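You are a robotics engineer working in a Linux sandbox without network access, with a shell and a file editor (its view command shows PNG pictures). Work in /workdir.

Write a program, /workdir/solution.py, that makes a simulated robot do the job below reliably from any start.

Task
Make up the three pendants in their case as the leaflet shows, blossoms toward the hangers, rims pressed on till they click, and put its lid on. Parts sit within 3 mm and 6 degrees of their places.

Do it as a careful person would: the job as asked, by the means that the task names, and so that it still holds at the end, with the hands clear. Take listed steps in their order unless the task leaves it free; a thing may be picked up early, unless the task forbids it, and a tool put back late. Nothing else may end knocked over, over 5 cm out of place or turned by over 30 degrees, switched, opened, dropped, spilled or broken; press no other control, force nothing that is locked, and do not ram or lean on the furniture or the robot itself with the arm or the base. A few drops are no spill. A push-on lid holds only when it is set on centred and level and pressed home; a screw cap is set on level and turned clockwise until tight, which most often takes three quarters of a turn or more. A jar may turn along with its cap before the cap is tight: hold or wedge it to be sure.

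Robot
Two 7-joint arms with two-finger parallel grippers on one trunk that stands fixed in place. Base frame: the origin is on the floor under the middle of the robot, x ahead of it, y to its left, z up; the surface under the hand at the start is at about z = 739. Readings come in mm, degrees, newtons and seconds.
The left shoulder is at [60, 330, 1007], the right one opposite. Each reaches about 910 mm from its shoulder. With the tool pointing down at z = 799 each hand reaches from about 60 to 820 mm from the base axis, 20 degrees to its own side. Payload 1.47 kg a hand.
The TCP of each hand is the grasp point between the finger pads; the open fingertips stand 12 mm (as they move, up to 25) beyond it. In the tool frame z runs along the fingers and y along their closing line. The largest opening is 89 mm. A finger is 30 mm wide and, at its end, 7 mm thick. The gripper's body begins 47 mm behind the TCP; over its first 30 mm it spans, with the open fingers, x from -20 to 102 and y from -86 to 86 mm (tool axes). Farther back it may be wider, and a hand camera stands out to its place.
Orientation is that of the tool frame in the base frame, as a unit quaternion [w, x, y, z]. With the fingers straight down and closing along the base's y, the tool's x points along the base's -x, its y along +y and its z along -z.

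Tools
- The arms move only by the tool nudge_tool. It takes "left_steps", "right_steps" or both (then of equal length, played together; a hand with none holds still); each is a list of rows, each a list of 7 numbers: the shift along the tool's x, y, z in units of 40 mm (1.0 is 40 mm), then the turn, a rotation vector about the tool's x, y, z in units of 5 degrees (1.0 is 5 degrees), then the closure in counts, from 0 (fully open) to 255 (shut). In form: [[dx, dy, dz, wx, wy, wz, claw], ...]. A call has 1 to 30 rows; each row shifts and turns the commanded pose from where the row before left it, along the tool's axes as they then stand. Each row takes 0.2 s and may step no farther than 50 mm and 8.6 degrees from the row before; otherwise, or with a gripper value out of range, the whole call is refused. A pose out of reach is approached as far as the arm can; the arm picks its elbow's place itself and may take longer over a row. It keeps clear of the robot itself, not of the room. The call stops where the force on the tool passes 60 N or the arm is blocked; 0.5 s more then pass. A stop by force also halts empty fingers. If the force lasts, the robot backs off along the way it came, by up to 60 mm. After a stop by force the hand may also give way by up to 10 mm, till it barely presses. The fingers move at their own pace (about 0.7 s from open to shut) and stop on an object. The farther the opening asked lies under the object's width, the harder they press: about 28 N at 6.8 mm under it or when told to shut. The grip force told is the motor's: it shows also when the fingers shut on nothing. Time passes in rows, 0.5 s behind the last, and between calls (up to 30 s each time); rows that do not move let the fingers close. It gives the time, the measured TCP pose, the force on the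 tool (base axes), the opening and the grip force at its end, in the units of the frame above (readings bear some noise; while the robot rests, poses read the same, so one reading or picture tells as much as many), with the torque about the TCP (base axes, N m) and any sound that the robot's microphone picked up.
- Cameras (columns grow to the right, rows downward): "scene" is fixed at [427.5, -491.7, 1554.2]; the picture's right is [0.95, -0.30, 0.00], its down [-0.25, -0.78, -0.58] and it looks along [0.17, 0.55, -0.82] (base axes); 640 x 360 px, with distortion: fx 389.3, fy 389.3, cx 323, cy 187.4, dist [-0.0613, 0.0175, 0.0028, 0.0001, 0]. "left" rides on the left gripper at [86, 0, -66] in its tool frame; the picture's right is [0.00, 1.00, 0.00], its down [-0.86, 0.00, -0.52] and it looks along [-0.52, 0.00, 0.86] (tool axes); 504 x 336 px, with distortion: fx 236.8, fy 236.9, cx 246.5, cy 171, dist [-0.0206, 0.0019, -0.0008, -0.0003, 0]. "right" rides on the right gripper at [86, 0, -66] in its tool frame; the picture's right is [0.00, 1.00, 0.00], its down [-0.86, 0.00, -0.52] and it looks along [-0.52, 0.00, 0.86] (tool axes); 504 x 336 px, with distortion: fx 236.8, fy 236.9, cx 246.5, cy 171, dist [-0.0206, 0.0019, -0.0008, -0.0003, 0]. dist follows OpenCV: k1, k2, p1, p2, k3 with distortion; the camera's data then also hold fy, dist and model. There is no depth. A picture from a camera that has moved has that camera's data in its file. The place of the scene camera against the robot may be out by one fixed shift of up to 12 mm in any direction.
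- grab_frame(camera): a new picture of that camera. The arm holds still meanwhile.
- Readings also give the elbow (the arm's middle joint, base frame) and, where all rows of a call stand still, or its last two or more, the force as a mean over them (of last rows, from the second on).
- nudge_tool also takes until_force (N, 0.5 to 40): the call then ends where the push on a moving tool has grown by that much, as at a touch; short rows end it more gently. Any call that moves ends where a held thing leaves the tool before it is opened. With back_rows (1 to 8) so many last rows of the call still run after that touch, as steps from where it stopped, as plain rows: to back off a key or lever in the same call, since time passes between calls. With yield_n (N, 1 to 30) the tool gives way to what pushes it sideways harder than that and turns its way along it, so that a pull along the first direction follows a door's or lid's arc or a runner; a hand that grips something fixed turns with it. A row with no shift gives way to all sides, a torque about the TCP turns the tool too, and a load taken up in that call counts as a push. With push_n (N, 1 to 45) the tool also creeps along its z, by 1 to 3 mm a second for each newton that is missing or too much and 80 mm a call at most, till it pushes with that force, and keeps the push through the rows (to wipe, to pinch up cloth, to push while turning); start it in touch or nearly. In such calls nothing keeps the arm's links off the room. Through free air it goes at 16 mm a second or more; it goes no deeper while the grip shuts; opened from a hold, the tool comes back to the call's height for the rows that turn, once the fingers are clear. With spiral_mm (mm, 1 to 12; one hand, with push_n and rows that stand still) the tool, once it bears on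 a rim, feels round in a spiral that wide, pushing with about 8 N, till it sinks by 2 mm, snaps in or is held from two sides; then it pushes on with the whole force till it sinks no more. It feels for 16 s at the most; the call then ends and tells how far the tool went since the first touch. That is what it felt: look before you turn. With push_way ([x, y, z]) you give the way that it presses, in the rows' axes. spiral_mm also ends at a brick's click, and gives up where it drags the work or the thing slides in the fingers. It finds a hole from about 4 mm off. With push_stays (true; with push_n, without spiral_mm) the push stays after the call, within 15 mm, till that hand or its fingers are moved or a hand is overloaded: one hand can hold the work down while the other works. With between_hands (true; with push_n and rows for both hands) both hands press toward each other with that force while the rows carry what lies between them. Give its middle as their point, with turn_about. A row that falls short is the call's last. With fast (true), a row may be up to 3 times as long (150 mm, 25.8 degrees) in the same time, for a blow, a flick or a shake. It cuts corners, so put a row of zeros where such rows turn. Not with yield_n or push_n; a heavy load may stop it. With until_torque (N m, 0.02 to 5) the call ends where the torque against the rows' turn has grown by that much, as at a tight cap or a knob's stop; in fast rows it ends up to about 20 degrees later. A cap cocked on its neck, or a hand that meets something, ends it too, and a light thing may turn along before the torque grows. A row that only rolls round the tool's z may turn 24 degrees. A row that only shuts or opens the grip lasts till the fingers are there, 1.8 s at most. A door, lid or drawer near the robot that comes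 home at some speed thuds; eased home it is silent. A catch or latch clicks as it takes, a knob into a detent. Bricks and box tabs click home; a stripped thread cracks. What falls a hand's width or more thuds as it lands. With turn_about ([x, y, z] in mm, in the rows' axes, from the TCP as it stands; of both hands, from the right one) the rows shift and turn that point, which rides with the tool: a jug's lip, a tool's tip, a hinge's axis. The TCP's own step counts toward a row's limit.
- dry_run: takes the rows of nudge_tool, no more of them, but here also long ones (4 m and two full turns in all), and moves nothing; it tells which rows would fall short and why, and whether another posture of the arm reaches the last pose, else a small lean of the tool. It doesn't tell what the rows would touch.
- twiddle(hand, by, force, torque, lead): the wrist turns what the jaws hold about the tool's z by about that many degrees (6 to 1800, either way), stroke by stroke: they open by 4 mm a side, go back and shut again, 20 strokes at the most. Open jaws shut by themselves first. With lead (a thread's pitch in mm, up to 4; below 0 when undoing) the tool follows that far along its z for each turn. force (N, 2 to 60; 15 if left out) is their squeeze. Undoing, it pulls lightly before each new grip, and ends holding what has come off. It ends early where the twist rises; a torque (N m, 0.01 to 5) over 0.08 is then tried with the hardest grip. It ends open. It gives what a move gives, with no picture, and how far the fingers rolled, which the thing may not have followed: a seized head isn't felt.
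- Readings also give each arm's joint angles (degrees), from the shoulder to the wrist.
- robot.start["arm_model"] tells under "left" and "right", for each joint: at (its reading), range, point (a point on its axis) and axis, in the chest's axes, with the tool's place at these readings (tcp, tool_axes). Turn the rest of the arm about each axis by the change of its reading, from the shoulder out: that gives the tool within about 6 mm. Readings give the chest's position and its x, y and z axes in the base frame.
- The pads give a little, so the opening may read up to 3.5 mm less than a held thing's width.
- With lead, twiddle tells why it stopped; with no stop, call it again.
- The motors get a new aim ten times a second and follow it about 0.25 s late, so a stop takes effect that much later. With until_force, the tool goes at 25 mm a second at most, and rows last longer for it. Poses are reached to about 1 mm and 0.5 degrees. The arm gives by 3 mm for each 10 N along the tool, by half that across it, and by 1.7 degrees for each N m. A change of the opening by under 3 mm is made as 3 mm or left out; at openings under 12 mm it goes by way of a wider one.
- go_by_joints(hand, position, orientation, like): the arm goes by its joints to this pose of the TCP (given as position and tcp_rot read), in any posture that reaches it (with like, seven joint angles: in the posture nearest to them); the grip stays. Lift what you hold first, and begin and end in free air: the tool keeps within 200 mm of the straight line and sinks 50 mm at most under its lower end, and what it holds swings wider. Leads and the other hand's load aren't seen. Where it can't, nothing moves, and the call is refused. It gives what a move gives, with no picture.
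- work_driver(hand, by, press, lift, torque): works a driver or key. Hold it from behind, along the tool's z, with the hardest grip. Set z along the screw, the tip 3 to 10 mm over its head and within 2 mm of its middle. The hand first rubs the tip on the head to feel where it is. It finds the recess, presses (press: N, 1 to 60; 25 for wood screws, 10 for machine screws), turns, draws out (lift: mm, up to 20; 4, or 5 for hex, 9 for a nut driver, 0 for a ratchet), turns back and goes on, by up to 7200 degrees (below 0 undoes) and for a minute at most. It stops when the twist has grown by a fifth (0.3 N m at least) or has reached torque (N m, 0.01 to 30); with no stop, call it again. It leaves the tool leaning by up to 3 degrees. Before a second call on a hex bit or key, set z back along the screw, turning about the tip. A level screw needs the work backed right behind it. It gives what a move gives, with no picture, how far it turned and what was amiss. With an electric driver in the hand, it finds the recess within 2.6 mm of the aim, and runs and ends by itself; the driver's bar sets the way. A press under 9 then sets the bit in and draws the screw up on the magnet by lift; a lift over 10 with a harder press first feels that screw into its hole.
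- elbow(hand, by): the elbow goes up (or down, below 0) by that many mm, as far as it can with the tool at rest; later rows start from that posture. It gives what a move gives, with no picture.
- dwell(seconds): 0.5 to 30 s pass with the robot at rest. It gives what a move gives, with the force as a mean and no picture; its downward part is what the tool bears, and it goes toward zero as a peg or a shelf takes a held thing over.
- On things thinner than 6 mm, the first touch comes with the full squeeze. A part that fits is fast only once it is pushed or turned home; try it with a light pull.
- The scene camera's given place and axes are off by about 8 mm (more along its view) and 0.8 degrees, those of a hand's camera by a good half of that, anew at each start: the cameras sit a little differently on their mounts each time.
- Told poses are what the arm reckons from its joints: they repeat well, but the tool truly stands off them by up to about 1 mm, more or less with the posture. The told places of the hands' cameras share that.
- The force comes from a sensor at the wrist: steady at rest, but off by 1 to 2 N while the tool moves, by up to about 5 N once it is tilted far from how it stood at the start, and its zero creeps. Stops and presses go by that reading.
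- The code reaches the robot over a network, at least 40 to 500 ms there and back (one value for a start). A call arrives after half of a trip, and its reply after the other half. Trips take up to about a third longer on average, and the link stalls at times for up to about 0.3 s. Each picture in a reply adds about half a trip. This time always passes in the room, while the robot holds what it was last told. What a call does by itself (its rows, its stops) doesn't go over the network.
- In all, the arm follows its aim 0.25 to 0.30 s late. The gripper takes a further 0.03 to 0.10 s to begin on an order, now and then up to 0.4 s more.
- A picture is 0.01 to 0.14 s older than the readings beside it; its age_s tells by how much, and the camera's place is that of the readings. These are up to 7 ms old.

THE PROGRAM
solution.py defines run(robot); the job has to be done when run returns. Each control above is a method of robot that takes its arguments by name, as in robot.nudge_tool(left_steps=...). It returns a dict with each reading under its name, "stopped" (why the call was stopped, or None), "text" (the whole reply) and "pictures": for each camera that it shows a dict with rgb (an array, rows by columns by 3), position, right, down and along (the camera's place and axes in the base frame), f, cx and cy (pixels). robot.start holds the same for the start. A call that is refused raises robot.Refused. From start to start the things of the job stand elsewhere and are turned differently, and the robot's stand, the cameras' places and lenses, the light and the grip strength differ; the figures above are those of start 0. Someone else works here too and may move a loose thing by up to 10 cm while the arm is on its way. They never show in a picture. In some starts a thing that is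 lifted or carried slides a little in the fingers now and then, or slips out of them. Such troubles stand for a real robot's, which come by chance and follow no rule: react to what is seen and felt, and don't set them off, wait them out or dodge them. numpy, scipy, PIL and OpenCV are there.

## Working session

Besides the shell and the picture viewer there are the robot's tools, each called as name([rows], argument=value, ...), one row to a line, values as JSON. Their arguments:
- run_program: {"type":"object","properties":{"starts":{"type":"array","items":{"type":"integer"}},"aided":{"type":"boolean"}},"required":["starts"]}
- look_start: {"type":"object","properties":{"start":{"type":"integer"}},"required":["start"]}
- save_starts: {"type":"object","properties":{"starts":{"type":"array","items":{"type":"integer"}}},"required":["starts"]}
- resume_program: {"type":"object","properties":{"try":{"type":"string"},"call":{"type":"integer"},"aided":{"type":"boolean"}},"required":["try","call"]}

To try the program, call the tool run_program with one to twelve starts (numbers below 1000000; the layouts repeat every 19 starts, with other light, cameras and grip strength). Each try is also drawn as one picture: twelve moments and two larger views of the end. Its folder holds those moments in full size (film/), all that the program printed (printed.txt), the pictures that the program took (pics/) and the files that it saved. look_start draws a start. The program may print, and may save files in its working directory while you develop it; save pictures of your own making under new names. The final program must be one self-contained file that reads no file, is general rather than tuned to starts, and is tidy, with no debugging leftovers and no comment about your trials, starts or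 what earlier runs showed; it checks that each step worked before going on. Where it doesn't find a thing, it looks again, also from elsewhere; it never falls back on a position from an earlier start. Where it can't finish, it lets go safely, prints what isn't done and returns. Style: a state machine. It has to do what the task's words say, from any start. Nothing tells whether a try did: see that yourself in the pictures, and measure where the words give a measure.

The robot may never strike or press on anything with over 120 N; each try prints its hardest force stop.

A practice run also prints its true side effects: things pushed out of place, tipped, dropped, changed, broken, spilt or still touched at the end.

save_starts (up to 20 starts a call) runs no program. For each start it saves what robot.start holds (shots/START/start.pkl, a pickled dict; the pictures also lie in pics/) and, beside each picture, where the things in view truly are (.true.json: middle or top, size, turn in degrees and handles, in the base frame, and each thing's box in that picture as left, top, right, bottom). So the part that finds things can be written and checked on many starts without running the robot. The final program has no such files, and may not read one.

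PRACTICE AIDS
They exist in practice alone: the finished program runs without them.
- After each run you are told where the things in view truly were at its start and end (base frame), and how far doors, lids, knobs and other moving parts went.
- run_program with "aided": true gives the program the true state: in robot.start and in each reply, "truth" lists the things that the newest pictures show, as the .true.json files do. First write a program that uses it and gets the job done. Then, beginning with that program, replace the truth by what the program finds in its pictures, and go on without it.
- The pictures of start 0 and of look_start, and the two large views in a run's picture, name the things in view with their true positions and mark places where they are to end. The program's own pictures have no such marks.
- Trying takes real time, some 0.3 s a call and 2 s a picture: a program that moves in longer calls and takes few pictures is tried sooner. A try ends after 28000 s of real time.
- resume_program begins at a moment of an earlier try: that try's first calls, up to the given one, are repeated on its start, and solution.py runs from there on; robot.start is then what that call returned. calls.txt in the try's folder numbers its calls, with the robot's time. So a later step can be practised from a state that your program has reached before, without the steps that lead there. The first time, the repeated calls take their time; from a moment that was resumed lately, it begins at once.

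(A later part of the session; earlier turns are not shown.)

```bash
cd /workdir/dev; cat p1.py
```

```text
"""Make up three pendants in their case and put the lid on.

The hand cameras survey the table and are calibrated on the case. Then, in the
leaflet's order, each part is looked at, picked, measured in the fingers,
lowered into its place by feel and checked; rims and lid are pressed home.
Lengths are in mm, angles in degrees, forces in N, poses in the base frame.
"""
import enum
from contextlib import suppress
from dataclasses import dataclass, replace
from functools import cached_property
from itertools import product

import cv2
import numpy as np
from scipy.optimize import least_squares, linear_sum_assignment
from scipy.spatial import cKDTree
from scipy.spatial.transform import Rotation


# ------------------------------------------------------------------ geometry

DOWN = np.diag([-1.0, 1.0, -1.0])


def rotation(x=0.0, y=0.0, z=0.0):
    """The rotation matrix of a rotation vector."""
    return cv2.Rodrigues(np.radians([x, y, z]).astype(float))[0]


def rotation_vector(matrix):
    return Rotation.from_matrix(matrix).as_rotvec(degrees=True)


def wrap(angle, period=360.0):
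    return (angle + period / 2) % period - period / 2


def length(vector):
    return np.linalg.norm(vector, axis=-1)


def best(scored):
    """Of tuples that begin with a score, the one with the highest."""
    return max(scored, key=lambda entry: entry[0])


def grid(xs, ys):
    """All pairs (x, y), in an array of len(ys) x len(xs) x 2."""
    return np.stack(np.meshgrid(xs, ys), -1).astype(float)


def at_height(xy, z):
    xy = np.asarray(xy, float)
    return np.concatenate([xy, np.broadcast_to(z, xy.shape[:-1])[..., None]], -1)


class Pose:
    """A position p and an orientation R."""

    def __init__(self, p=(0, 0, 0), R=np.eye(3)):
        self.p, self.R = np.array(p, float), R

    @staticmethod
    def level(p, yaw):
        return Pose(p, rotation(z=yaw))

    @staticmethod
    def tool(p, yaw, pitch=0.0):
        """Fingers down. At yaw 0 the camera is on the robot's side; pitch swings the fingers toward it."""
        return Pose(p, rotation(z=yaw) @ rotation(y=pitch) @ DOWN)

    def __matmul__(self, other):
        return Pose(self.p + self.R @ other.p, self.R @ other.R)

    def __call__(self, points):
        return np.asarray(points, float) @ self.R.T + self.p

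    @property
    def inverse(self):
        return Pose(-self.R.T @ self.p, self.R.T)

    @property
    def yaw(self):
        return np.degrees(np.arctan2(-self.R[0, 1], self.R[1, 1]))

    @property
    def tilt(self):
        return np.degrees(np.arccos(min(1.0, abs(self.R[2, 2]))))

    def moved(self, shift):
        return Pose(self.p + shift, self.R)

    def raised(self, dz):
        return self.moved([0, 0, dz])

    def at_z(self, z):
        return self.raised(z - self.p[2])

    def turned(self, angle):
        """Turned about its own z axis."""
        return Pose(self.p, self.R @ rotation(z=angle))


@dataclass(frozen=True)
class Outline:
    """An ellipse or, with a corner radius, a rounded rectangle; a, b are half sizes."""
    a: float
    b: float
    corner: float = None

    def grown(self, d):
        return Outline(self.a + d, self.b + d, self.corner and max(self.corner + d, 0.5))

    def sample(self, spacing=1.5):
        """Points along the outline and their outward normals."""
        a, b, r = self.a, self.b, self.corner

        def steps(span):
            n = max(1, round(span / spacing))
            return (np.arange(n) + 0.5) / n
        if r is None:
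            t = steps((a + b) * np.pi / 4) * np.pi / 2
            points = np.c_[a * np.cos(t), b * np.sin(t)]
            normals = np.c_[b * np.cos(t), a * np.sin(t)]
        else:
            u, v, t = steps(a - r), steps(b - r), steps(r * np.pi / 2) * np.pi / 2
            arc = np.c_[np.cos(t), np.sin(t)]
            points = np.r_[np.c_[a + 0 * v, v * (b - r)], arc * r + [a - r, b - r],
                           np.c_[u * (a - r), b + 0 * u]]
            normals = np.r_[np.c_[1 + 0 * v, 0 * v], arc, np.c_[0 * u, 1 + 0 * u]]
        mirrors = [(1, 1), (-1, 1), (-1, -1), (1, -1)]
        normals = normals / length(normals)[:, None]
        return np.vstack([points * m for m in mirrors]), np.vstack([normals * m for m in mirrors])

    def distance(self, xy):
        """About how far points lie outside the outline (below 0: inside)."""
        if self.corner is None:
            return length(xy) * (1 - 1 / np.maximum(length(xy / [self.a, self.b]), 1e-6))
        q = np.abs(xy) - [self.a - self.corner, self.b - self.corner]
        return length(np.maximum(q, 0)) + np.minimum(q.max(-1), 0) - self.corner

    def width(self, angle):
        """The width between two pads that close along this direction."""
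        way = np.array([np.cos(np.radians(angle)), np.sin(np.radians(angle))])
        return 2 * (self.sample(0.5)[0] @ way).max()

    def prism(self, bottom, top):
        points = self.sample(4.0)[0]
        return np.r_[at_height(points, bottom), at_height(points, top)]


# ---------------------------------------------------------- the things' shapes
# Proportions of the kit. Its actual size is measured on the case. A thing's
# origin is the middle of its underside; +y is the way to hanger and blossom.

SHAPES = {"oval": Outline(15.2, 20.85), "round": Outline(17.85, 17.85),
          "square": Outline(16.1, 16.1, 5.0)}
SYMMETRY = {"oval": 180, "round": 0, "square": 90}
POCKETS = {"oval": (-67.0, -5.72), "round": (0.0, -5.72), "square": (67.0, -5.72)}
MAT_BORDER = 6.58
PLINTH, PLINTH_TOP = Outline(109.8, 45.65, 3.0), 14.5
FELT, FELT_TOP = Outline(102.1, 37.9, 3.0), 21.1
LID, LID_TOP, LID_WALL = Outline(108.76, 44.5, 1.5), 28.2, 5.4
KNOB, KNOB_BOTTOM, KNOB_TOP = Outline(8.45, 8.45), 37.0, 46.2
EYE, EYE_HOLE, EYE_OFFSET, EYE_TOP = Outline(5.56, 5.56), Outline(2.9, 2.9), 6.85, 2.6
BORDER = {"setting": 2.0, "glass": 0.08, "rim": 4.1}
WALL_TOP = {"setting": 8.1, "glass": 7.6, "rim": 8.3}
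DOME_RISE = 3.8
SETTING_FLOOR = 3.5
FENCE_TOP, PIN_TOP = 3.0, 7.0
# The flower, in parts of the glass's half sizes: the blossom's x, y and radius;
# each leaf's x, y, half length and lean.
BLOSSOM = (0.0, 0.31, 0.48)
LEAVES = ((-0.235, -0.315, 0.28, -25), (0.3, -0.37, 0.28, 25),
          (-0.17, -0.65, 0.18, -15), (0.22, -0.685, 0.18, 20))
# The outline of the rose, which alone shows how the round glass is turned.
ROSE = ((-5.6, 15.1), (-6.6, 14.4), (-7.2, 12.4), (-9.7, 10.7), (-8.8, 5.6), (-7.7, 4.2),
        (-8.2, 1.2), (-7.0, -1.6), (-7.0, -2.8), (-8.5, -3.2), (-8.8, -4.0), (-5.6, -7.1),
        (-0.7, -8.1), (-1.1, -10.4), (-5.6, -10.2), (-6.4, -11.0), (-4.8, -12.3), (-1.0, -13.4),
        (0.3, -15.7), (0.2, -13.5), (4.0, -13.4), (6.3, -11.5), (3.8, -10.9), (0.1, -12.0),
        (0.2, -9.2), (5.2, -9.0), (8.0, -7.2), (9.7, -5.1), (9.3, -4.3), (6.7, -4.1),
        (2.1, -6.0), (1.0, -5.9), (1.7, -3.7), (4.1, -2.6), (7.4, -2.4), (9.9, 1.0),
        (9.6, 2.9), (8.4, 4.2), (8.7, 6.9), (7.9, 7.9), (8.6, 11.3), (8.2, 12.3),
        (7.0, 12.9), (3.7, 12.6), (0.2, 14.7), (-2.7, 14.2))

NEAR, FAR, ALL = 1, -1, 0


def edge_row(outline, z, side, spacing=1.5, centre=(0, 0), keep=None, brighter=0):
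    """Samples of an edge, as rows of point, outward normal, side and polarity.

    side tells where the edge shows: on the side NEAR the camera, the FAR one or ALL round.
    brighter is 1 if the outside is the brighter side, -1 if the inside is, 0 if unknown.
    """
    points, normals = outline.sample(spacing)
    if keep:
        chosen = keep(points, normals)
        points, normals = points[chosen], normals[chosen]
    ones = np.ones(len(points))
    return np.c_[points + centre, z * ones, normals, 0 * ones, side * ones, brighter * ones]


def straight(points, normals):
    return np.abs(normals).max(1) > 0.999


def clear_of_fence(shape):
    """Selects the stretches of a pocket's outline on which no fence stands."""
    def keep(points, normals):
        angle = np.degrees(np.arctan2(points[:, 1] / shape.b, np.abs(points[:, 0]) / shape.a))
        return (np.abs(angle) < 27) | ((angle > 70) & (angle < 80))
    return keep


def case_edges():
    rows = [edge_row(shape.grown(MAT_BORDER), FELT_TOP, ALL, 2.0, POCKETS[name],
                     clear_of_fence(shape), brighter=-1) for name, shape in SHAPES.items()]
    return np.vstack(rows + [edge_row(FELT, FELT_TOP - 0.4, FAR, 4.0, keep=straight),
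                             edge_row(PLINTH, PLINTH_TOP, FAR, 4.0, keep=straight)])


def lid_edges(on_table=True):
    inner = LID.grown(-LID_WALL)
    rows = [edge_row(LID, 0.0, NEAR, 3.0, keep=straight),
            edge_row(LID.grown(-0.2), LID_TOP, FAR, 3.0, keep=straight),
            edge_row(inner, LID_TOP - 0.2, NEAR, 3.0, keep=straight),
            edge_row(KNOB, KNOB_TOP - 0.2, FAR), edge_row(KNOB, KNOB_BOTTOM, NEAR)]
    if on_table:
        rows.append(edge_row(inner.grown(0.15), 0.0, FAR, 3.0, keep=straight))
    return np.vstack(rows)


def eye_edges(shape, overturned):
    centre = (0, shape.b + BORDER["setting"] + EYE_OFFSET)
    top = WALL_TOP["setting"] + 0.3 if overturned else EYE_TOP

    def free(points, normals):
        return normals[:, 1] > -0.6
    return np.vstack([edge_row(EYE, top - EYE_TOP + 0.1, NEAR, 1.0, centre, free),
                      edge_row(EYE, top, FAR, 1.0, centre, free),
                      edge_row(EYE_HOLE, top - 0.6, ALL, 1.0, centre)])


def dome(shape, xy):
    """The points of a glass's top over xy, and how far out they lie (1 at its edge)."""
    out = length(xy) / np.maximum(length(xy) - shape.distance(xy), 1.0)
    return at_height(xy, WALL_TOP["glass"] + DOME_RISE * np.clip(1 - out ** 2, 0, 1)), out


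def rose_edges():
    rows = []
    for a, b in zip(np.array(ROSE), np.roll(ROSE, -1, 0)):
        count = max(1, round(length(b - a)))
        points, _ = dome(SHAPES["round"], a + np.outer((np.arange(count) + 0.5) / count, b - a))
        rows += [[*point, *(b - a)[::-1] * [1, -1] / length(b - a), 0, ALL, 1] for point in points]
    return np.array(rows)


def part_edges(kind, shape, seated=False):
    """The edges of a part, without eye or flower; seated: without the hidden foot."""
    outer, top = shape.grown(BORDER[kind]), WALL_TOP[kind]
    foot = [] if seated else [edge_row(outer, 0.1, NEAR)]
    if kind == "glass":
        return np.vstack(foot + [edge_row(outer, top, ALL, brighter=-1)])
    if kind == "setting":
        return np.vstack(foot + [edge_row(outer.grown(-0.15), top + 0.3, FAR),
                                 edge_row(outer.grown(-0.9), top - 1.0, ALL),
                                 edge_row(outer.grown(-0.9), 3.2, FAR)])
    return np.vstack(foot + [edge_row(outer.grown(-0.2), top - 0.15, FAR),
                             edge_row(outer.grown(-5.23), top + 0.15, NEAR),
                             edge_row(outer.grown(-4.4), 4.16, FAR)])


def groove_edges(shape):
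    return edge_row(shape.grown(BORDER["rim"] - 1.8), WALL_TOP["rim"], ALL)


def bead_points(shape):
    return at_height(shape.grown(BORDER["rim"] - 2.2).sample(5.0)[0], WALL_TOP["rim"] + 0.2)


def underside_edges(kind, shape):
    """The edges of a part that lies upside down; its origin is then below its top face."""
    outer, top = shape.grown(BORDER[kind]), WALL_TOP[kind] + 0.3
    if kind == "glass":
        return np.vstack([edge_row(outer, DOME_RISE, NEAR), edge_row(outer, DOME_RISE + top, ALL)])
    rows = [edge_row(outer, 0.1, NEAR), edge_row(outer, top, ALL)]
    if kind == "rim":
        rows += [groove_edges(shape), edge_row(outer.grown(-5.2), 0.1, FAR)]
    return np.vstack(rows)


def scaled(edges, scale):
    return edges * np.r_[scale, scale, scale, np.ones(5)]


def fingertip(opening):
    """How far the fingertips stand beyond the TCP at this opening."""
    return np.interp(opening, [0, 19, 33, 40, 47, 54, 68, 89],
                     [24.4, 25.0, 24.3, 23.8, 23.1, 21.9, 18.8, 11.8])


def finger_boxes(opening):
    """The corners of boxes that enclose the two fingers, in the tool frame."""
    y, z = opening / 2, fingertip(opening)
    spans = [(16, y - 0.3, y + 7.5, z - 45, z + 0.5), (16, y, y + 14, z - 50, z - 16),
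             (14, y, y + 40, z - 62, z - 42)]
    return [np.array([[a, sign * b, c] for a in (-x, x) for b in (y0, y1) for c in (z0, z1)])
            for x, y0, y1, z0, z1 in spans for sign in (1, -1)]


# -------------------------------------------------------------------- vision

def lookup(image, uv, method=cv2.INTER_LINEAR):
    if not uv.size:
        return np.zeros(uv.shape[:-1] + image.shape[2:], np.float32)
    uv = uv.astype(np.float32)
    return cv2.remap(image, uv[..., 0], uv[..., 1], method)


def blur(image, sigma):
    return cv2.GaussianBlur(image, (0, 0), sigma)


def gradients(image):
    smooth = blur(image, 0.5)
    return cv2.Scharr(smooth, -1, 1, 0) / 32, cv2.Scharr(smooth, -1, 0, 1) / 32


def edge_field(image, valid):
    """Sharp edges as (cos, sin) of twice their direction, and their strength (0 to 1)."""
    gx, gy = (g - blur(g, 2.5) for g in gradients(image))
    xx, yy, xy = (blur(product.sum(2), 0.7) for product in (gx * gx, gy * gy, gx * gy))
    total = cv2.dilate(xx + yy, np.ones((3, 3))) + 2 * np.median((xx + yy)[valid]) + 0.3
    return np.dstack([xx - yy, 2 * xy, xx + yy]) / total[..., None]


class View:
    """A hand camera's picture.

    tool is the TCP's pose at that moment. mount is the camera's shift and turn from its
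    told place; all views of a camera share this array, and the calibration fills it in.
    """

    def __init__(self, picture, tool, opening, mount):
        self.picture, self.tool, self.opening, self.mount = picture, tool, opening, mount
        self.told = self.told_pose(picture)
        self.rgb = np.asarray(picture["rgb"], np.float32)

    @staticmethod
    def told_pose(picture):
        u, _, v = np.linalg.svd(np.array([picture[k] for k in ("right", "down", "along")], float).T)
        return Pose(picture["position"], u @ v)

    @property
    def camera(self):
        return self.told @ Pose(self.mount[:3], rotation(*self.mount[3:]))

    @cached_property
    def gradient(self):
        return gradients(self.rgb)

    @cached_property
    def brightness(self):
        return blur(self.rgb.mean(2), 2.5) + 15

    @cached_property
    def edges(self):
        return edge_field(self.rgb, self.free() > 0)

    @cached_property
    def specks(self):
        """Where small bright spots show, such as the beads on a rim (0 to 1)."""
        light = blur(np.log(self.rgb.mean(2) + 20), 0.8)
        xx, yy, xy = (cv2.Sobel(light, -1, *order) / 4 for order in ((2, 0), (0, 2), (1, 1)))
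        peaks = np.clip((-(xx + yy) / 2 - np.hypot((xx - yy) / 2, xy)) / 0.04 - 0.4, 0, 1)
        return cv2.dilate(peaks, cv2.getStructuringElement(cv2.MORPH_ELLIPSE, (5, 5))) * self.free()

    def project(self, points):
        return self.pixels(self.camera.inverse(points))

    def pixels(self, local):
        """Where points that are given in the camera's frame show."""
        lens, depth = self.picture, np.maximum(local[..., 2], 1.0)
< truncated lines 386-436 >
...et, weight[peak]

    def follow(self, field, points, normals, tangents, sides):
        """How well an edge field follows a model, for many poses of its samples at once."""
        camera = self.camera
        axes, rays = np.float32(camera.R), points - np.float32(camera.p)
        seen = sides * np.einsum("nmk,nmk->nm", rays, normals) <= 0
        local, way = rays @ axes, tangents @ axes
        x, y = (way[..., k] * local[..., 2] - local[..., k] * way[..., 2] for k in (0, 1))
        found = lookup(field, self.pixels(local))
        along = (found[..., 0] * (y * y - x * x) - found[..., 1] * 2 * x * y) / (x * x + y * y + 1e-6)
        return (along * seen).sum(1) / (seen.sum(1) + 1)

    def plan(self, points, steepest=58.0):
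        """The picture laid out on a grid of points, and how far each point can be trusted."""
        uv, ray = self.project(points), points - self.camera.p
        upright = -ray[..., 2] / length(ray)
        trust = lookup(self.free(margin=7), uv, cv2.INTER_NEAREST)
        trust *= np.clip((upright - np.cos(np.radians(steepest))) * 5, 0, 1)
        uv = np.clip(uv, 0, np.array(self.rgb.shape[1::-1]) - 1)
        return lookup(self.rgb, uv), trust.astype(np.float32)


def agreement(edges, pose, views, shifts=np.zeros((1, 2)), masks=None):
    """How well the pictures' edges follow the model (up to 1), for each level shift of it."""
    total, count = np.zeros(len(shifts)), 0.1 * len(edges)
    for view, free in zip(views, masks or [view.free() for view in views]):
        _, points, uv, across, slope = view.visible(edges, pose, free)
        camera = view.camera
        farther = 1 + np.outer(shifts @ camera.R[:2, 2], 1 / camera.inverse(points)[:, 2])
        moves = np.tensordot(shifts, slope[:, :2], (1, 1)) / np.maximum(farther, 0.2)[..., None]
        found = lookup(view.edges, uv + moves)
        x, y = across.T
        total += found[..., 0] @ (x * x - y * y) + found[..., 1] @ (2 * x * y)
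        count += len(uv)
    return total / count


def search(edges, pose, views, radius, step, turns=(0,), hidden_by=()):
    """The best agreement, with its pose, among shifts and turns of a pose."""
    line = np.arange(-radius, radius + step / 2, step)
    shifts, masks = grid(line, line).reshape(-1, 2), [view.free(hidden_by) for view in views]
    scores = np.array([agreement(edges, pose.turned(t), views, shifts, masks) for t in turns])
    i, j = np.unravel_index(scores.argmax(), scores.shape)
    return scores[i, j], pose.turned(turns[i]).moved(at_height(shifts[j], 0))


def fit(edges, pose, views, slack, reaches=(2, 1.5, 1, 1), hidden_by=()):
    """Fit a model to the pictures' edges; gives the agreement and the pose.

    slack tells how far the pose may be out: level shift, height, tilt, yaw.
    """
    spread = np.array(slack, float)[[0, 0, 1, 2, 2, 3]] + 1e-3
    masks, total = [view.free(hidden_by) for view in views], np.zeros(6)
    for reach in reaches:
        marks = [view.marks(edges, pose, free, reach) for view, free in zip(views, masks)]
        points, _, _, pull, offset, weight = (np.concatenate(column) for column in zip(*marks))
        J, step = np.c_[pull, np.radians(np.cross(points - pose.p, pull))], np.zeros(6)
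        for tolerance in np.array([1.0, 0.6, 0.4, 0.3, 0.3]) * reach:
            w = 4 * weight ** 2 / (1 + ((offset - J @ step) / tolerance) ** 2) / reach ** 2
            step = np.linalg.solve(J.T @ (J * w[:, None]) + np.diag(spread ** -2.0),
                                   J.T @ (w * offset) - total / spread ** 2)
        total += step
        pose = Pose(pose.p + step[:3], rotation(*step[3:]) @ pose.R)
    return agreement(edges, pose, views, masks=masks)[0], pose


def leaders(scores, xy, count, each):
    """The indices of the best scores, with no more than each from one patch of the table."""
    patches = np.floor(xy / 18) @ [1, 1000]
    order = np.lexsort((-scores, patches))
    order = order[np.arange(len(order)) - np.searchsorted(patches[order], patches[order]) < each]
    return order[np.argsort(-scores[order])[:count]]


def credit(attitude):
    """Seen edge on, a ring fits any straight edge, so such a fit counts for less."""
    return 0.7 + 0.3 * attitude[..., 2, 2]


def roam(edges, beads, pose, views, radius, height, random):
    """Poses of any attitude, around and over a pose, at which a model fits well.

    Many random poses climb in the pictures' blurred edges, which are sharpened step by step.
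    beads are the points, if any, at which the thing shows bright specks.
    """
    a, b = np.abs(edges[:, :2]).max(0)
    swing = 1 / np.array([b, a, max(a, b) / 2])
    edges = edges[np.linspace(0, len(edges) - 1, 90).astype(int)]
    model = np.float32([edges[:, :3], edges[:, 3:6], np.cross([0, 0, 1], edges[:, 3:6])])

    def attitudes(states):
        return pose.R @ Rotation.from_euler("XYZ", states[..., 3:]).as_matrix()

    def rate(states, fields):
        turns = np.float32(attitudes(states))
        points, normals, tangents = model[:, None] @ turns.transpose(0, 2, 1)
        points += states[:, None, :3]
        spots, total = beads @ turns.transpose(0, 2, 1) + states[:, None, :3], 0.0
        for view, (field, specks) in zip(views, fields):
            total += view.follow(field, points, normals, tangents, edges[:, 6])
            total += lookup(specks, view.project(spots)).sum(1) / (3 * len(beads) + 1)
        return credit(turns) * total
    places = pose.p + random.uniform([-radius, -radius, 0], [radius, radius, height], (40000, 3))
    states = np.c_[places, random.laplace(0, [6, 6, 10], places.shape) * swing]
    for sigma, count, each, tries in ((3.0, 600, 16, 40), (1.8, 200, 8, 60), (0.9, 70, 4, 100)):
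        fields = [(blur(view.edges[..., :2] * view.free()[..., None], sigma), blur(view.specks, sigma))
                  for view in views]
        scores = np.concatenate([rate(some, fields) for some in np.array_split(states, 40)])
        chosen = leaders(scores, states[:, :2], count, each)
        states, scores = states[chosen], scores[chosen]
        for _ in range(tries):
            trials = states + random.normal(0, 0.4 * sigma, states.shape) * np.r_[1, 1, 2, 2 * swing]
            rated = rate(trials, fields)
            states[rated > scores] = trials[rated > scores]
            scores = np.maximum(rated, scores)
    return [Pose(state[:3], attitudes(state)) for state in states[leaders(scores, states[:, :2], 16, 2)]]


def sight_case(pose, view, radius):
    """The case in the picture of a camera that is not yet calibrated."""
    edges, ray = case_edges(), pose.p - view.camera.p
    found = [search(edges[::2], pose.moved(ray * k), [view], radius, 2.0, (-3, 0, 3))
             for k in np.arange(-0.12, 0.13, 0.03)]
    return best(fit(edges, pose, [view], (10, 15, 1.5, 5), (4, 3, 2, 1.5, 1, 1))
                for _, pose in sorted(found, key=lambda entry: entry[0])[-3:])


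def calibrate(series):
    """Fill in the cameras' mounts from a series of (view, pose of the case in it) for each.

    Gives the table's height, the kit's scale and the largest error that is left (pixels).
    """
    marks = [[] for _ in series]
    for rows, sightings in zip(marks, series):
        for view, pose in sightings:
            points, uv, across, _, offset, weight = view.marks(case_edges(), pose, view.free(), 1)
            rows.append((view, pose.inverse(points), uv + across * offset[:, None], across, weight))

    def errors(x):
        found = []
        for rows, own in zip(marks, x[2:].reshape(-1, 9)):
            case = Pose.level([*own[6:8], x[0]], own[8])
            for view, points, uv, across, weight in rows:
                view.mount[:] = own[:6]
                found.append(weight * ((view.project(case(points * x[1])) - uv) * across).sum(1))
        return found

    def residuals(x):
        mounts = x[2:].reshape(-1, 9)[:, :6] / [5, 5, 8, 0.6, 0.6, 0.6]
        return np.concatenate(errors(x) + [0.3 * mounts.ravel()])
    last = [sightings[-1] for sightings in series]
    first = np.concatenate([[last[0][1].p[2], 1.0]]
                           + [np.r_[view.mount, pose.p[:2], pose.yaw] for view, pose in last])
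    x = least_squares(residuals, first, loss="soft_l1", f_scale=0.2, x_scale="jac").x
    return x[0], x[1], max(np.percentile(np.abs(error), 70) for error in errors(x))


def read_flower(shape, pose, scale, views, period):
    """Read a glass's flower: how well it shows (up to 1) and the turn that aligns the pose with it."""
    line = np.arange(-21, 21.1, 0.5)
    xy = grid(line, line)
    top, radius = dome(shape, xy)
    leaf, bloom, seen = (np.zeros(radius.shape, np.float32) for _ in range(3))
    for view in views:
        uv = view.project(pose(top * scale))
        free = lookup(view.free(), uv, cv2.INTER_NEAREST) * (radius < 0.88)
        border = (free > 0) & (radius > 0.7)
        if border.sum() > 100:
            tint = np.log(lookup(view.rgb, uv) + 8)
            tint -= tint.mean(2, keepdims=True)
            tint -= np.median(tint[border], 0)
            green = np.minimum(tint[..., 1] - tint[..., 0], tint[..., 1] - tint[..., 2])
            leaf += free * np.clip(green / 0.25, 0, 1)
            bloom += free * np.clip(length(tint) / 0.2 - 0.7, 0, 1) * (green < 0)
            seen += free
    leaf, bloom = leaf / np.maximum(seen, 1), bloom / np.maximum(seen, 1)
    size, unit = np.array([shape.a, shape.b]), xy[length(xy) < 5] / 5
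    disc = (unit * BLOSSOM[2] + BLOSSOM[:2]) * size
    blades = np.vstack([(unit * [half, half / 3]) @ rotation(z=lean).T[:2, :2] + (x, y)
                        for x, y, half, lean in LEAVES]) * size
    turns = np.arange(0, 360, period or 0.5)
    spin = np.array([rotation(z=t)[:2, :2] for t in turns])

    def cover(image, spots):
        return lookup(image, (np.einsum("tij,nj->tni", spin, spots) - line[0]) * 2).mean(1)
    leaves, blossom = cover(leaf, blades), cover(bloom, disc)
    i = (leaves + blossom).argmax()
    return min(2 * leaves[i], 1.0) * min(1.5 * blossom[i], 1.0), turns[i]


def read_eye(edges, pose, views, period):
    """Find a setting's eye: how well it shows and the turn that aligns the pose with it."""
    masks = [view.free() for view in views]
    shifts = grid([-0.7, 0, 0.7], [-0.7, 0, 0.7]).reshape(-1, 2)
    turns = np.arange(0, 360, period or 3)
    scores = [agreement(edges, pose.turned(t), views, shifts, masks).max() for t in turns]
    return max(scores), turns[np.argmax(scores)]


class TableMap:
    """Pictures laid out on the table's plane, one cell to the millimetre."""
    XS, YS = np.arange(220.0, 940.0), np.arange(-620.0, 560.0)

    def __init__(self, views, z):
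        self.views, self.z = views, z

    def cells(self, height, step=1):
        return at_height(grid(self.XS[::step], self.YS[::step]), self.z + height)

    def peaks(self, score, step, least, apart):
        """The places where a map of scores peaks, best first."""
        size = int(apart / step) | 1
        rows, columns = np.nonzero((score == cv2.dilate(score, np.ones((size, size)))) & (score > least))
        order = np.argsort(-score[rows, columns])
        return [(r, c, np.array([self.XS[c * step], self.YS[r * step], self.z]))
                for r, c in zip(rows[order], columns[order])]

    def rings(self, height=6.0):
        """The places around which the edges run in a ring of a part's size."""
        xy = grid(np.arange(-27, 28), np.arange(-27, 28))
        band = (length(xy) > 14) & (length(xy) < 24.5)
        angle = 2 * np.arctan2(xy[..., 1], xy[..., 0])
        kernels = [(f(angle) * band / band.sum()).astype(np.float32) for f in (np.cos, np.sin)]
        total, weight = 0.0, 0.3
        for view in self.views:
            image, trust = view.plan(self.cells(height))
            if trust.any():
                edges = edge_field(image, trust > 0) * trust[..., None]
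                total = total + sum(cv2.filter2D(edges[..., k], -1, kernels[k]) for k in (0, 1))
                weight = weight + cv2.blur(trust, (41, 41))
        return [place for _, _, place in self.peaks(blur(total / weight, 1.5), 1, 0.04, 41)]

    def frames(self, tint, pattern, height, span):
        """Poses at which a large pattern stands out in a tint, a weighting of the logarithms of the colours.

        pattern selects pairs of areas among points in its frame: one with more of the tint, one with less.
        """
        step = 4
        cells, total, weight = self.cells(height, step), 0.0, 1e-3
        for view in self.views:
            image, trust = view.plan(cells, 62.0)
            if trust.any():
                value, share = np.log(image + 10) @ tint, trust * (400 / length(cells - view.camera.p)) ** 10
                total, weight = total + (value - np.median(value[trust > 0])) * share, weight + share
        image = (total / weight).astype(np.float32)
        xy = at_height(grid(np.arange(-34, 35), np.arange(-34, 35)) * step, 0)

        def contrast(more, less):
            kernel = np.float32(more / more.sum() - less / less.sum())
            return cv2.filter2D(image, -1, kernel, borderType=cv2.BORDER_CONSTANT)
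        yaws = np.arange(0, span, 5)
        scores = np.min([[contrast(*areas) for areas in pattern((xy @ rotation(z=yaw))[..., :2])]
                         for yaw in yaws], 1)
        return [Pose.level(place, yaws[scores[:, r, c].argmax()])
                for r, c, place in self.peaks(scores.max(0), step, 0.03, 100)[:6]]

    def cases(self):
        """Where dark green felt with three gaps shows."""
        def pattern(xy):
            felt = np.min([SHAPES[n].distance(xy - POCKETS[n]) for n in SHAPES], 0) > MAT_BORDER
            felt &= FELT.distance(xy) < 0
            return [(felt, ~felt & (FELT.distance(xy) < 16))]
        return self.frames([-1.5, 1, 0], pattern, FELT_TOP, 360)

    def lids(self):
        """Where a dark, not green frame of the lid's size shows."""
        def pattern(xy):
            out = np.abs(LID.distance(xy) + LID_WALL / 2)
            walls = (np.concatenate([xy, -xy], -1) - [LID.a, LID.b] * 2).argmax(-1)
            return [((walls == k) & (out < 5), (walls == k) & (np.abs(out - 22) < 6)) for k in range(4)]
        return self.frames([0.5, -1.5, 0], pattern, LID_TOP / 2, 180)

    def clutter(self, step=4):
        """The cells where all views see sharp edges or which none sees: anything but bare table."""
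        cells, least = self.cells(0.0, step), np.inf
        for view in self.views:
            gx, gy = (g - blur(g, 2.5) for g in view.gradient)
            contrast = blur(np.sqrt((gx * gx + gy * gy).mean(2)) / view.brightness, 0.7)
            sharp = view.edges[..., 2] * np.minimum(contrast / 0.04, 1)
            busy = lookup(cv2.dilate(blur(sharp, 2.0), np.ones((7, 7))), view.project(cells))
            least = np.minimum(least, np.where(view.plan(cells, 62.0)[1] > 0, busy, np.inf))
        return cells[least > 0.3][:, :2]
```

```bash
cd /workdir/dev; sed -n 384,438p p1.py; cat p2.py
```

```text
        """Where points that are given in the camera's frame show."""
        lens, depth = self.picture, np.maximum(local[..., 2], 1.0)
        x, y = local[..., 0] / depth, local[..., 1] / depth
        k1, k2, p1, p2, k3 = lens.get("dist", (0,) * 5)
        r = np.minimum(x * x + y * y, 4.0)
        gain = 1 + r * (k1 + r * (k2 + r * k3))
        u = x * gain + 2 * p1 * x * y + p2 * (r + 2 * np.minimum(x * x, 4.0))
        v = y * gain + 2 * p2 * x * y + p1 * (r + 2 * np.minimum(y * y, 4.0))
        return np.stack([lens["cx"] + lens["f"] * u, lens["cy"] + lens.get("fy", lens["f"]) * v], -1)

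    def free(self, hidden_by=(), margin=2):
        """A mask of the pixels that neither the fingers nor the given convex bodies cover."""
        covered = np.zeros(self.rgb.shape[:2], np.uint8)
        for body in [self.tool(box) for box in finger_boxes(self.opening)] + list(hidden_by):
            corners = np.clip(self.project(body), -3000, 3000).round().astype(np.int32)
            cv2.fillConvexPoly(covered, cv2.convexHull(corners), 1)
        covered[[0, 1, -2, -1]] = covered[:, [0, 1, -2, -1]] = 1
        return 1.0 - cv2.dilate(covered, np.ones((2 * margin + 1,) * 2, np.uint8)).astype(np.float32)

    def visible(self, edges, pose, free):
        """The edge samples in sight: rows, points, pixels, pixel normals, d pixel / d point."""
        points, normals = pose(edges[:, :3]), edges[:, 3:6] @ pose.R.T
        to_camera = self.camera.p - points
        facing = (to_camera * normals).sum(1) / length(to_camera)
        uv = self.project(points)
        seen = (edges[:, 6] == ALL) | (edges[:, 6] * facing > 0.03)
        seen &= lookup(free, uv[None], cv2.INTER_NEAREST)[0] > 0
        points, normals, uv = points[seen], normals[seen], uv[seen]
        slope = (self.project(points[:, None] + 0.1 * np.eye(3)) - uv[:, None]) / 0.1
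        along = np.einsum("nk,nkj->nj", np.cross(pose.R[:, 2], normals), slope)
        across = along[:, ::-1] * [-1, 1] / (length(along)[:, None] + 1e-9)
        across *= np.sign(np.einsum("nk,nkj,nj->n", normals, slope, across))[:, None]
        return edges[seen], points, uv, across, slope

    def marks(self, edges, pose, free, reach):
        """Find the picture's edge near each sample in sight, up to twice reach away (pixels).

        Gives points, pixels, pixel normals, d offset / d point, offsets and weights.
        """
        seen, points, uv, across, slope = self.visible(edges, pose, free)
        pull = np.einsum("nkj,nj->nk", slope, across)
        steps = np.arange(-2 * reach - 1, 2 * reach + 1.01, 0.5)
        line = uv[:, None] + steps[:, None] * across[:, None]
        rise = sum(lookup(g, line, cv2.INTER_CUBIC) * across[:, k, None, None]
                   for k, g in enumerate(self.gradient))
        strength = np.sqrt((rise ** 2).mean(2)) * (seen[:, 7:] * rise.sum(2) >= 0)
        weight = strength / (strength + 0.08 * lookup(self.brightness, uv[:, None]) + 1e-6)
        before, here, after = strength[:, :-2], strength[:, 1:-1], strength[:, 2:]
        weight, steps = weight[:, 1:-1] * ((here > before) & (here >= after)), steps[1:-1]
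        peak = np.arange(len(uv)), (weight * np.exp(-0.5 * (steps / reach) ** 2)).argmax(1)
        bend = np.minimum(before[peak] - 2 * here[peak] + after[peak], -1e-6)
        offset = steps[peak[1]] + np.clip((before - after)[peak] / bend, -1, 1) / 4
        return points, uv, across, pull, offset, weight[peak]

    def follow(self, field, points, normals, tangents, sides):


# ---------------------------------------------------------------------- arms

class Setback(Exception):
    """A step did not go as expected."""


class Slip(Setback):
    """What was held has left the fingers."""


class Missing(Setback):
    """Something has to be looked for all over the table."""


class Arm:
    """One arm with its gripper and camera.

    Rows are steps from the commanded pose, which is not told: aim is its estimate.
    """
    WRIST_BACK, WRIST_OFFSET, SPAN = 247.0, 76.0, 634.0
    FULLY_OPEN = 88.8

    def __init__(self, robot, name, readings):
        self.robot, self.name, self.readings = robot, name, readings
        self.side = 1 if name == "left" else -1
        self.shoulder = np.add(readings["chest position"], readings["arm_model"][name]["point"][0])
        self.mount, self.heard = np.zeros(6), ""
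        self.claw = self.counts(self.opening)
        self.aim = self.pose

    @property
    def pose(self):
        w, x, y, z = self.readings[self.name + "_tcp_rot"]
        return Pose(self.readings[self.name + "_position"], Rotation.from_quat([x, y, z, w]).as_matrix())

    @property
    def opening(self):
        return self.readings[self.name + "_grip_width"]

    @property
    def contorted(self):
        """Whether the arm has drifted far from its plain elbow-up posture."""
        return (np.abs(self.readings[self.name + "_joint angles"][::2]) > [100, 55, 90, 168]).any()

    def counts(self, opening):
        return int(np.clip(round(255 * (1 - opening / self.FULLY_OPEN)), 0, 255))

    def bearing(self, point):
        x, y = point[:2] - self.shoulder[:2]
        return np.degrees(np.arctan2(y, x))

    def outward(self, point):
        """The yaw at which the wrist is in the middle of its range: camera away from the shoulder."""
        return self.bearing(point) + 180

    def roll(self, pose):
        return wrap(pose.yaw - self.outward(pose([0, 0, -self.WRIST_BACK])))

    def overreach(self, pose):
        """How much too far from the shoulder a pose lies (below 0: in reach)."""
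        x, y, z = pose.inverse(self.shoulder)
        return np.hypot(z + self.WRIST_BACK, np.hypot(x, y) - self.WRIST_OFFSET) - self.SPAN

    def in_reach(self, pose):
        """The pose, drawn toward the shoulder as far as needed."""
        inward = rotation(z=self.bearing(pose.p)) @ [-1, 0, 0]
        for _ in range(3):
            pose = pose.moved(inward * 1.2 * max(self.overreach(pose), 0))
        return pose

    def line(self, start, end, step):
        """Poses along a straight line, on which the wrist turns the way round that its range allows."""
        turn = wrap(end.yaw - start.yaw)
        swing = wrap(self.bearing(end.p) - self.bearing(start.p)) + self.roll(end) - self.roll(start)
        turn += 360 * round((swing - turn) / 360)
        first, last = (rotation_vector(rotation(z=-p.yaw) @ p.R @ DOWN) for p in (start, end))
        count = int(max(length(end.p - start.p) / step, np.hypot(turn, length(last - first)) / 7)) + 1
        return [Pose(start.p + k * (end.p - start.p),
                     rotation(z=start.yaw + k * turn) @ rotation(*first + k * (last - first)) @ DOWN)
                for k in np.arange(1, count + 1) / count]

    def note(self, reply):
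        self.readings.update(reply)
        self.heard += reply.get("heard") or ""
        return reply

    def play(self, poses, **options):
        """One call along the poses. Gives why it was stopped, or None."""
        steps = [a.inverse @ b for a, b in zip([self.aim] + poses, poses)]
        rows = [[*(s.p / 40).tolist(), *(rotation_vector(s.R) / 5).tolist(), self.claw] for s in steps]
        stopped = self.note(self.robot.nudge_tool(**{self.name + "_steps": rows}, **options))["stopped"]
        aim, pose = poses[-1], self.pose
        if stopped:
            aim = min(poses, key=lambda p: abs(p.p[2] - pose.p[2])).at_z(pose.p[2])
        shift, turn = pose.p - aim.p, rotation_vector(pose.R @ aim.R.T)
        share = 0.25 if length(shift) < 1.5 and length(turn) < 0.7 else 1.0
        self.aim = Pose(aim.p + share * shift, rotation(*share * turn) @ aim.R)
        if "left the tool" in (stopped or ""):
            raise Slip(f"something slipped out of the {self.name} hand")
        return stopped

    def move(self, *goals, step=40.0, leeway=8.0):
        """Through free air, by way of the goals; the arm may fall short by leeway."""
        def filled(corners):
            return [pose for ends in zip([self.aim] + corners, corners) for pose in self.line(*ends, step)]
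        poses = filled([self.in_reach(pose) for pose in filled(list(goals))[:-1]] + [goals[-1]] * 3)
        while poses:
            stretch, poses = poses[:30], poses[30:]
            stopped = self.play(stretch)
            miss = self.aim.inverse @ stretch[-1]
            if stopped or length(miss.p) > leeway or length(rotation_vector(miss.R)) > leeway / 2:
                raise Setback(f"the {self.name} arm did not get there ({stopped or 'fell short'})")
            poses = filled(poses)

    def swing(self, goal):
        """By the joints, into the plain elbow-up posture. For an empty hand high over the table."""
        x, y, z = goal([0, 0, -self.WRIST_BACK]) - self.shoulder
        bend = np.clip(np.hypot(np.hypot(x, y) - self.WRIST_OFFSET, z) / 650, 0, 1)
        like = [-self.side * self.bearing(goal.p), 60 * bend - 20, 0, 190 - 130 * bend, 0, 50,
                self.side * self.roll(goal)]
        self.note(self.robot.go_by_joints(
            hand=self.name, position=goal.p.tolist(), like=[float(angle) for angle in like],
            orientation=np.roll(Rotation.from_matrix(goal.R).as_quat(), 1).tolist()))
        self.aim = self.pose
        if length(self.aim.p - goal.p) > 10:
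            raise Setback(f"the {self.name} arm did not swing there")

    def grip(self, opening):
        self.claw = self.counts(opening)
        self.play([self.aim] * 2)

    def touch(self, goal, force=4.0):
        """Sink toward a pose until the push has grown by force. Tells if it touched."""
        step = max(length(goal.p - self.aim.p) / 29, 1.0)
        return bool(self.play(self.line(self.aim, goal, step), until_force=force))

    @property
    def pressing_way(self):
        """The way to press without dragging: under load the arm gives by turning about its shoulder."""
        drop, reach = self.shoulder[2] - self.aim.p[2], length((self.aim.p - self.shoulder)[:2])
        return rotation(z=self.bearing(self.aim.p)) @ [-drop, 0, -reach] / np.hypot(drop, reach)

    def press(self, force, step=2.0):
        """From a touch, push down with this force and ease off again."""
        start, way = self.aim, self.pressing_way
        poses = [start.moved(way * depth) for depth in np.arange(step, 8 + 1.3 * force, step)]
        if not self.play(poses, until_force=force):
            self.aim = poses[-1]
            self.play(poses[::-6] + [start] * 2)

    def feel_round(self):
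        """Search in a small spiral for the place where what is held sinks."""
        way = (self.aim.R.T @ self.pressing_way).tolist()
        self.play([self.aim] * 6, push_n=10, push_way=way, spiral_mm=2.5)

    def twist(self, angle):
        """From a touch, bear down lightly and turn about the vertical."""
        low = self.aim.moved(self.pressing_way * 2.5)
        self.play([low] * 3 + [low.turned(-angle * min(k / 12, 1)) for k in range(1, 15)])

    def lift(self, height):
        """Straight up from a contact, which may have left the commanded pose below the true one."""
        self.play([self.aim.raised(height * share) for share in (0.5, 1, 1, 1)])

    def look(self):
        picture = self.note(self.robot.grab_frame(camera=self.name))["pictures"][self.name]
        return View(picture, self.pose, self.opening, self.mount)


def hand_points(opening):
    """Points on the fingers, the camera and the gripper's body, in the tool frame."""
    y, z = opening / 2, fingertip(opening)
    finger = [(y, z), (y + 7, z), (y + 8, z - 12), (y + 14, z - 24), (y + 22, z - 42), (y + 42, z - 60)]
    return np.array([[x, sign * b, c] for x in (-15, -5, 5, 15) for sign in (1, -1) for b, c in finger]
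                    + [[x, b, -47] for x in (72, 102) for b in (-17, 17)]
                    + [[x, b, -85] for x in (-55, 40) for b in (-55, 0, 55)]
                    + [[-60, b, -135] for b in (-40, 0, 40)], float)


def lowest_tip(tool, opening):
    return tool(hand_points(opening)[:48])[:, 2].min()
```

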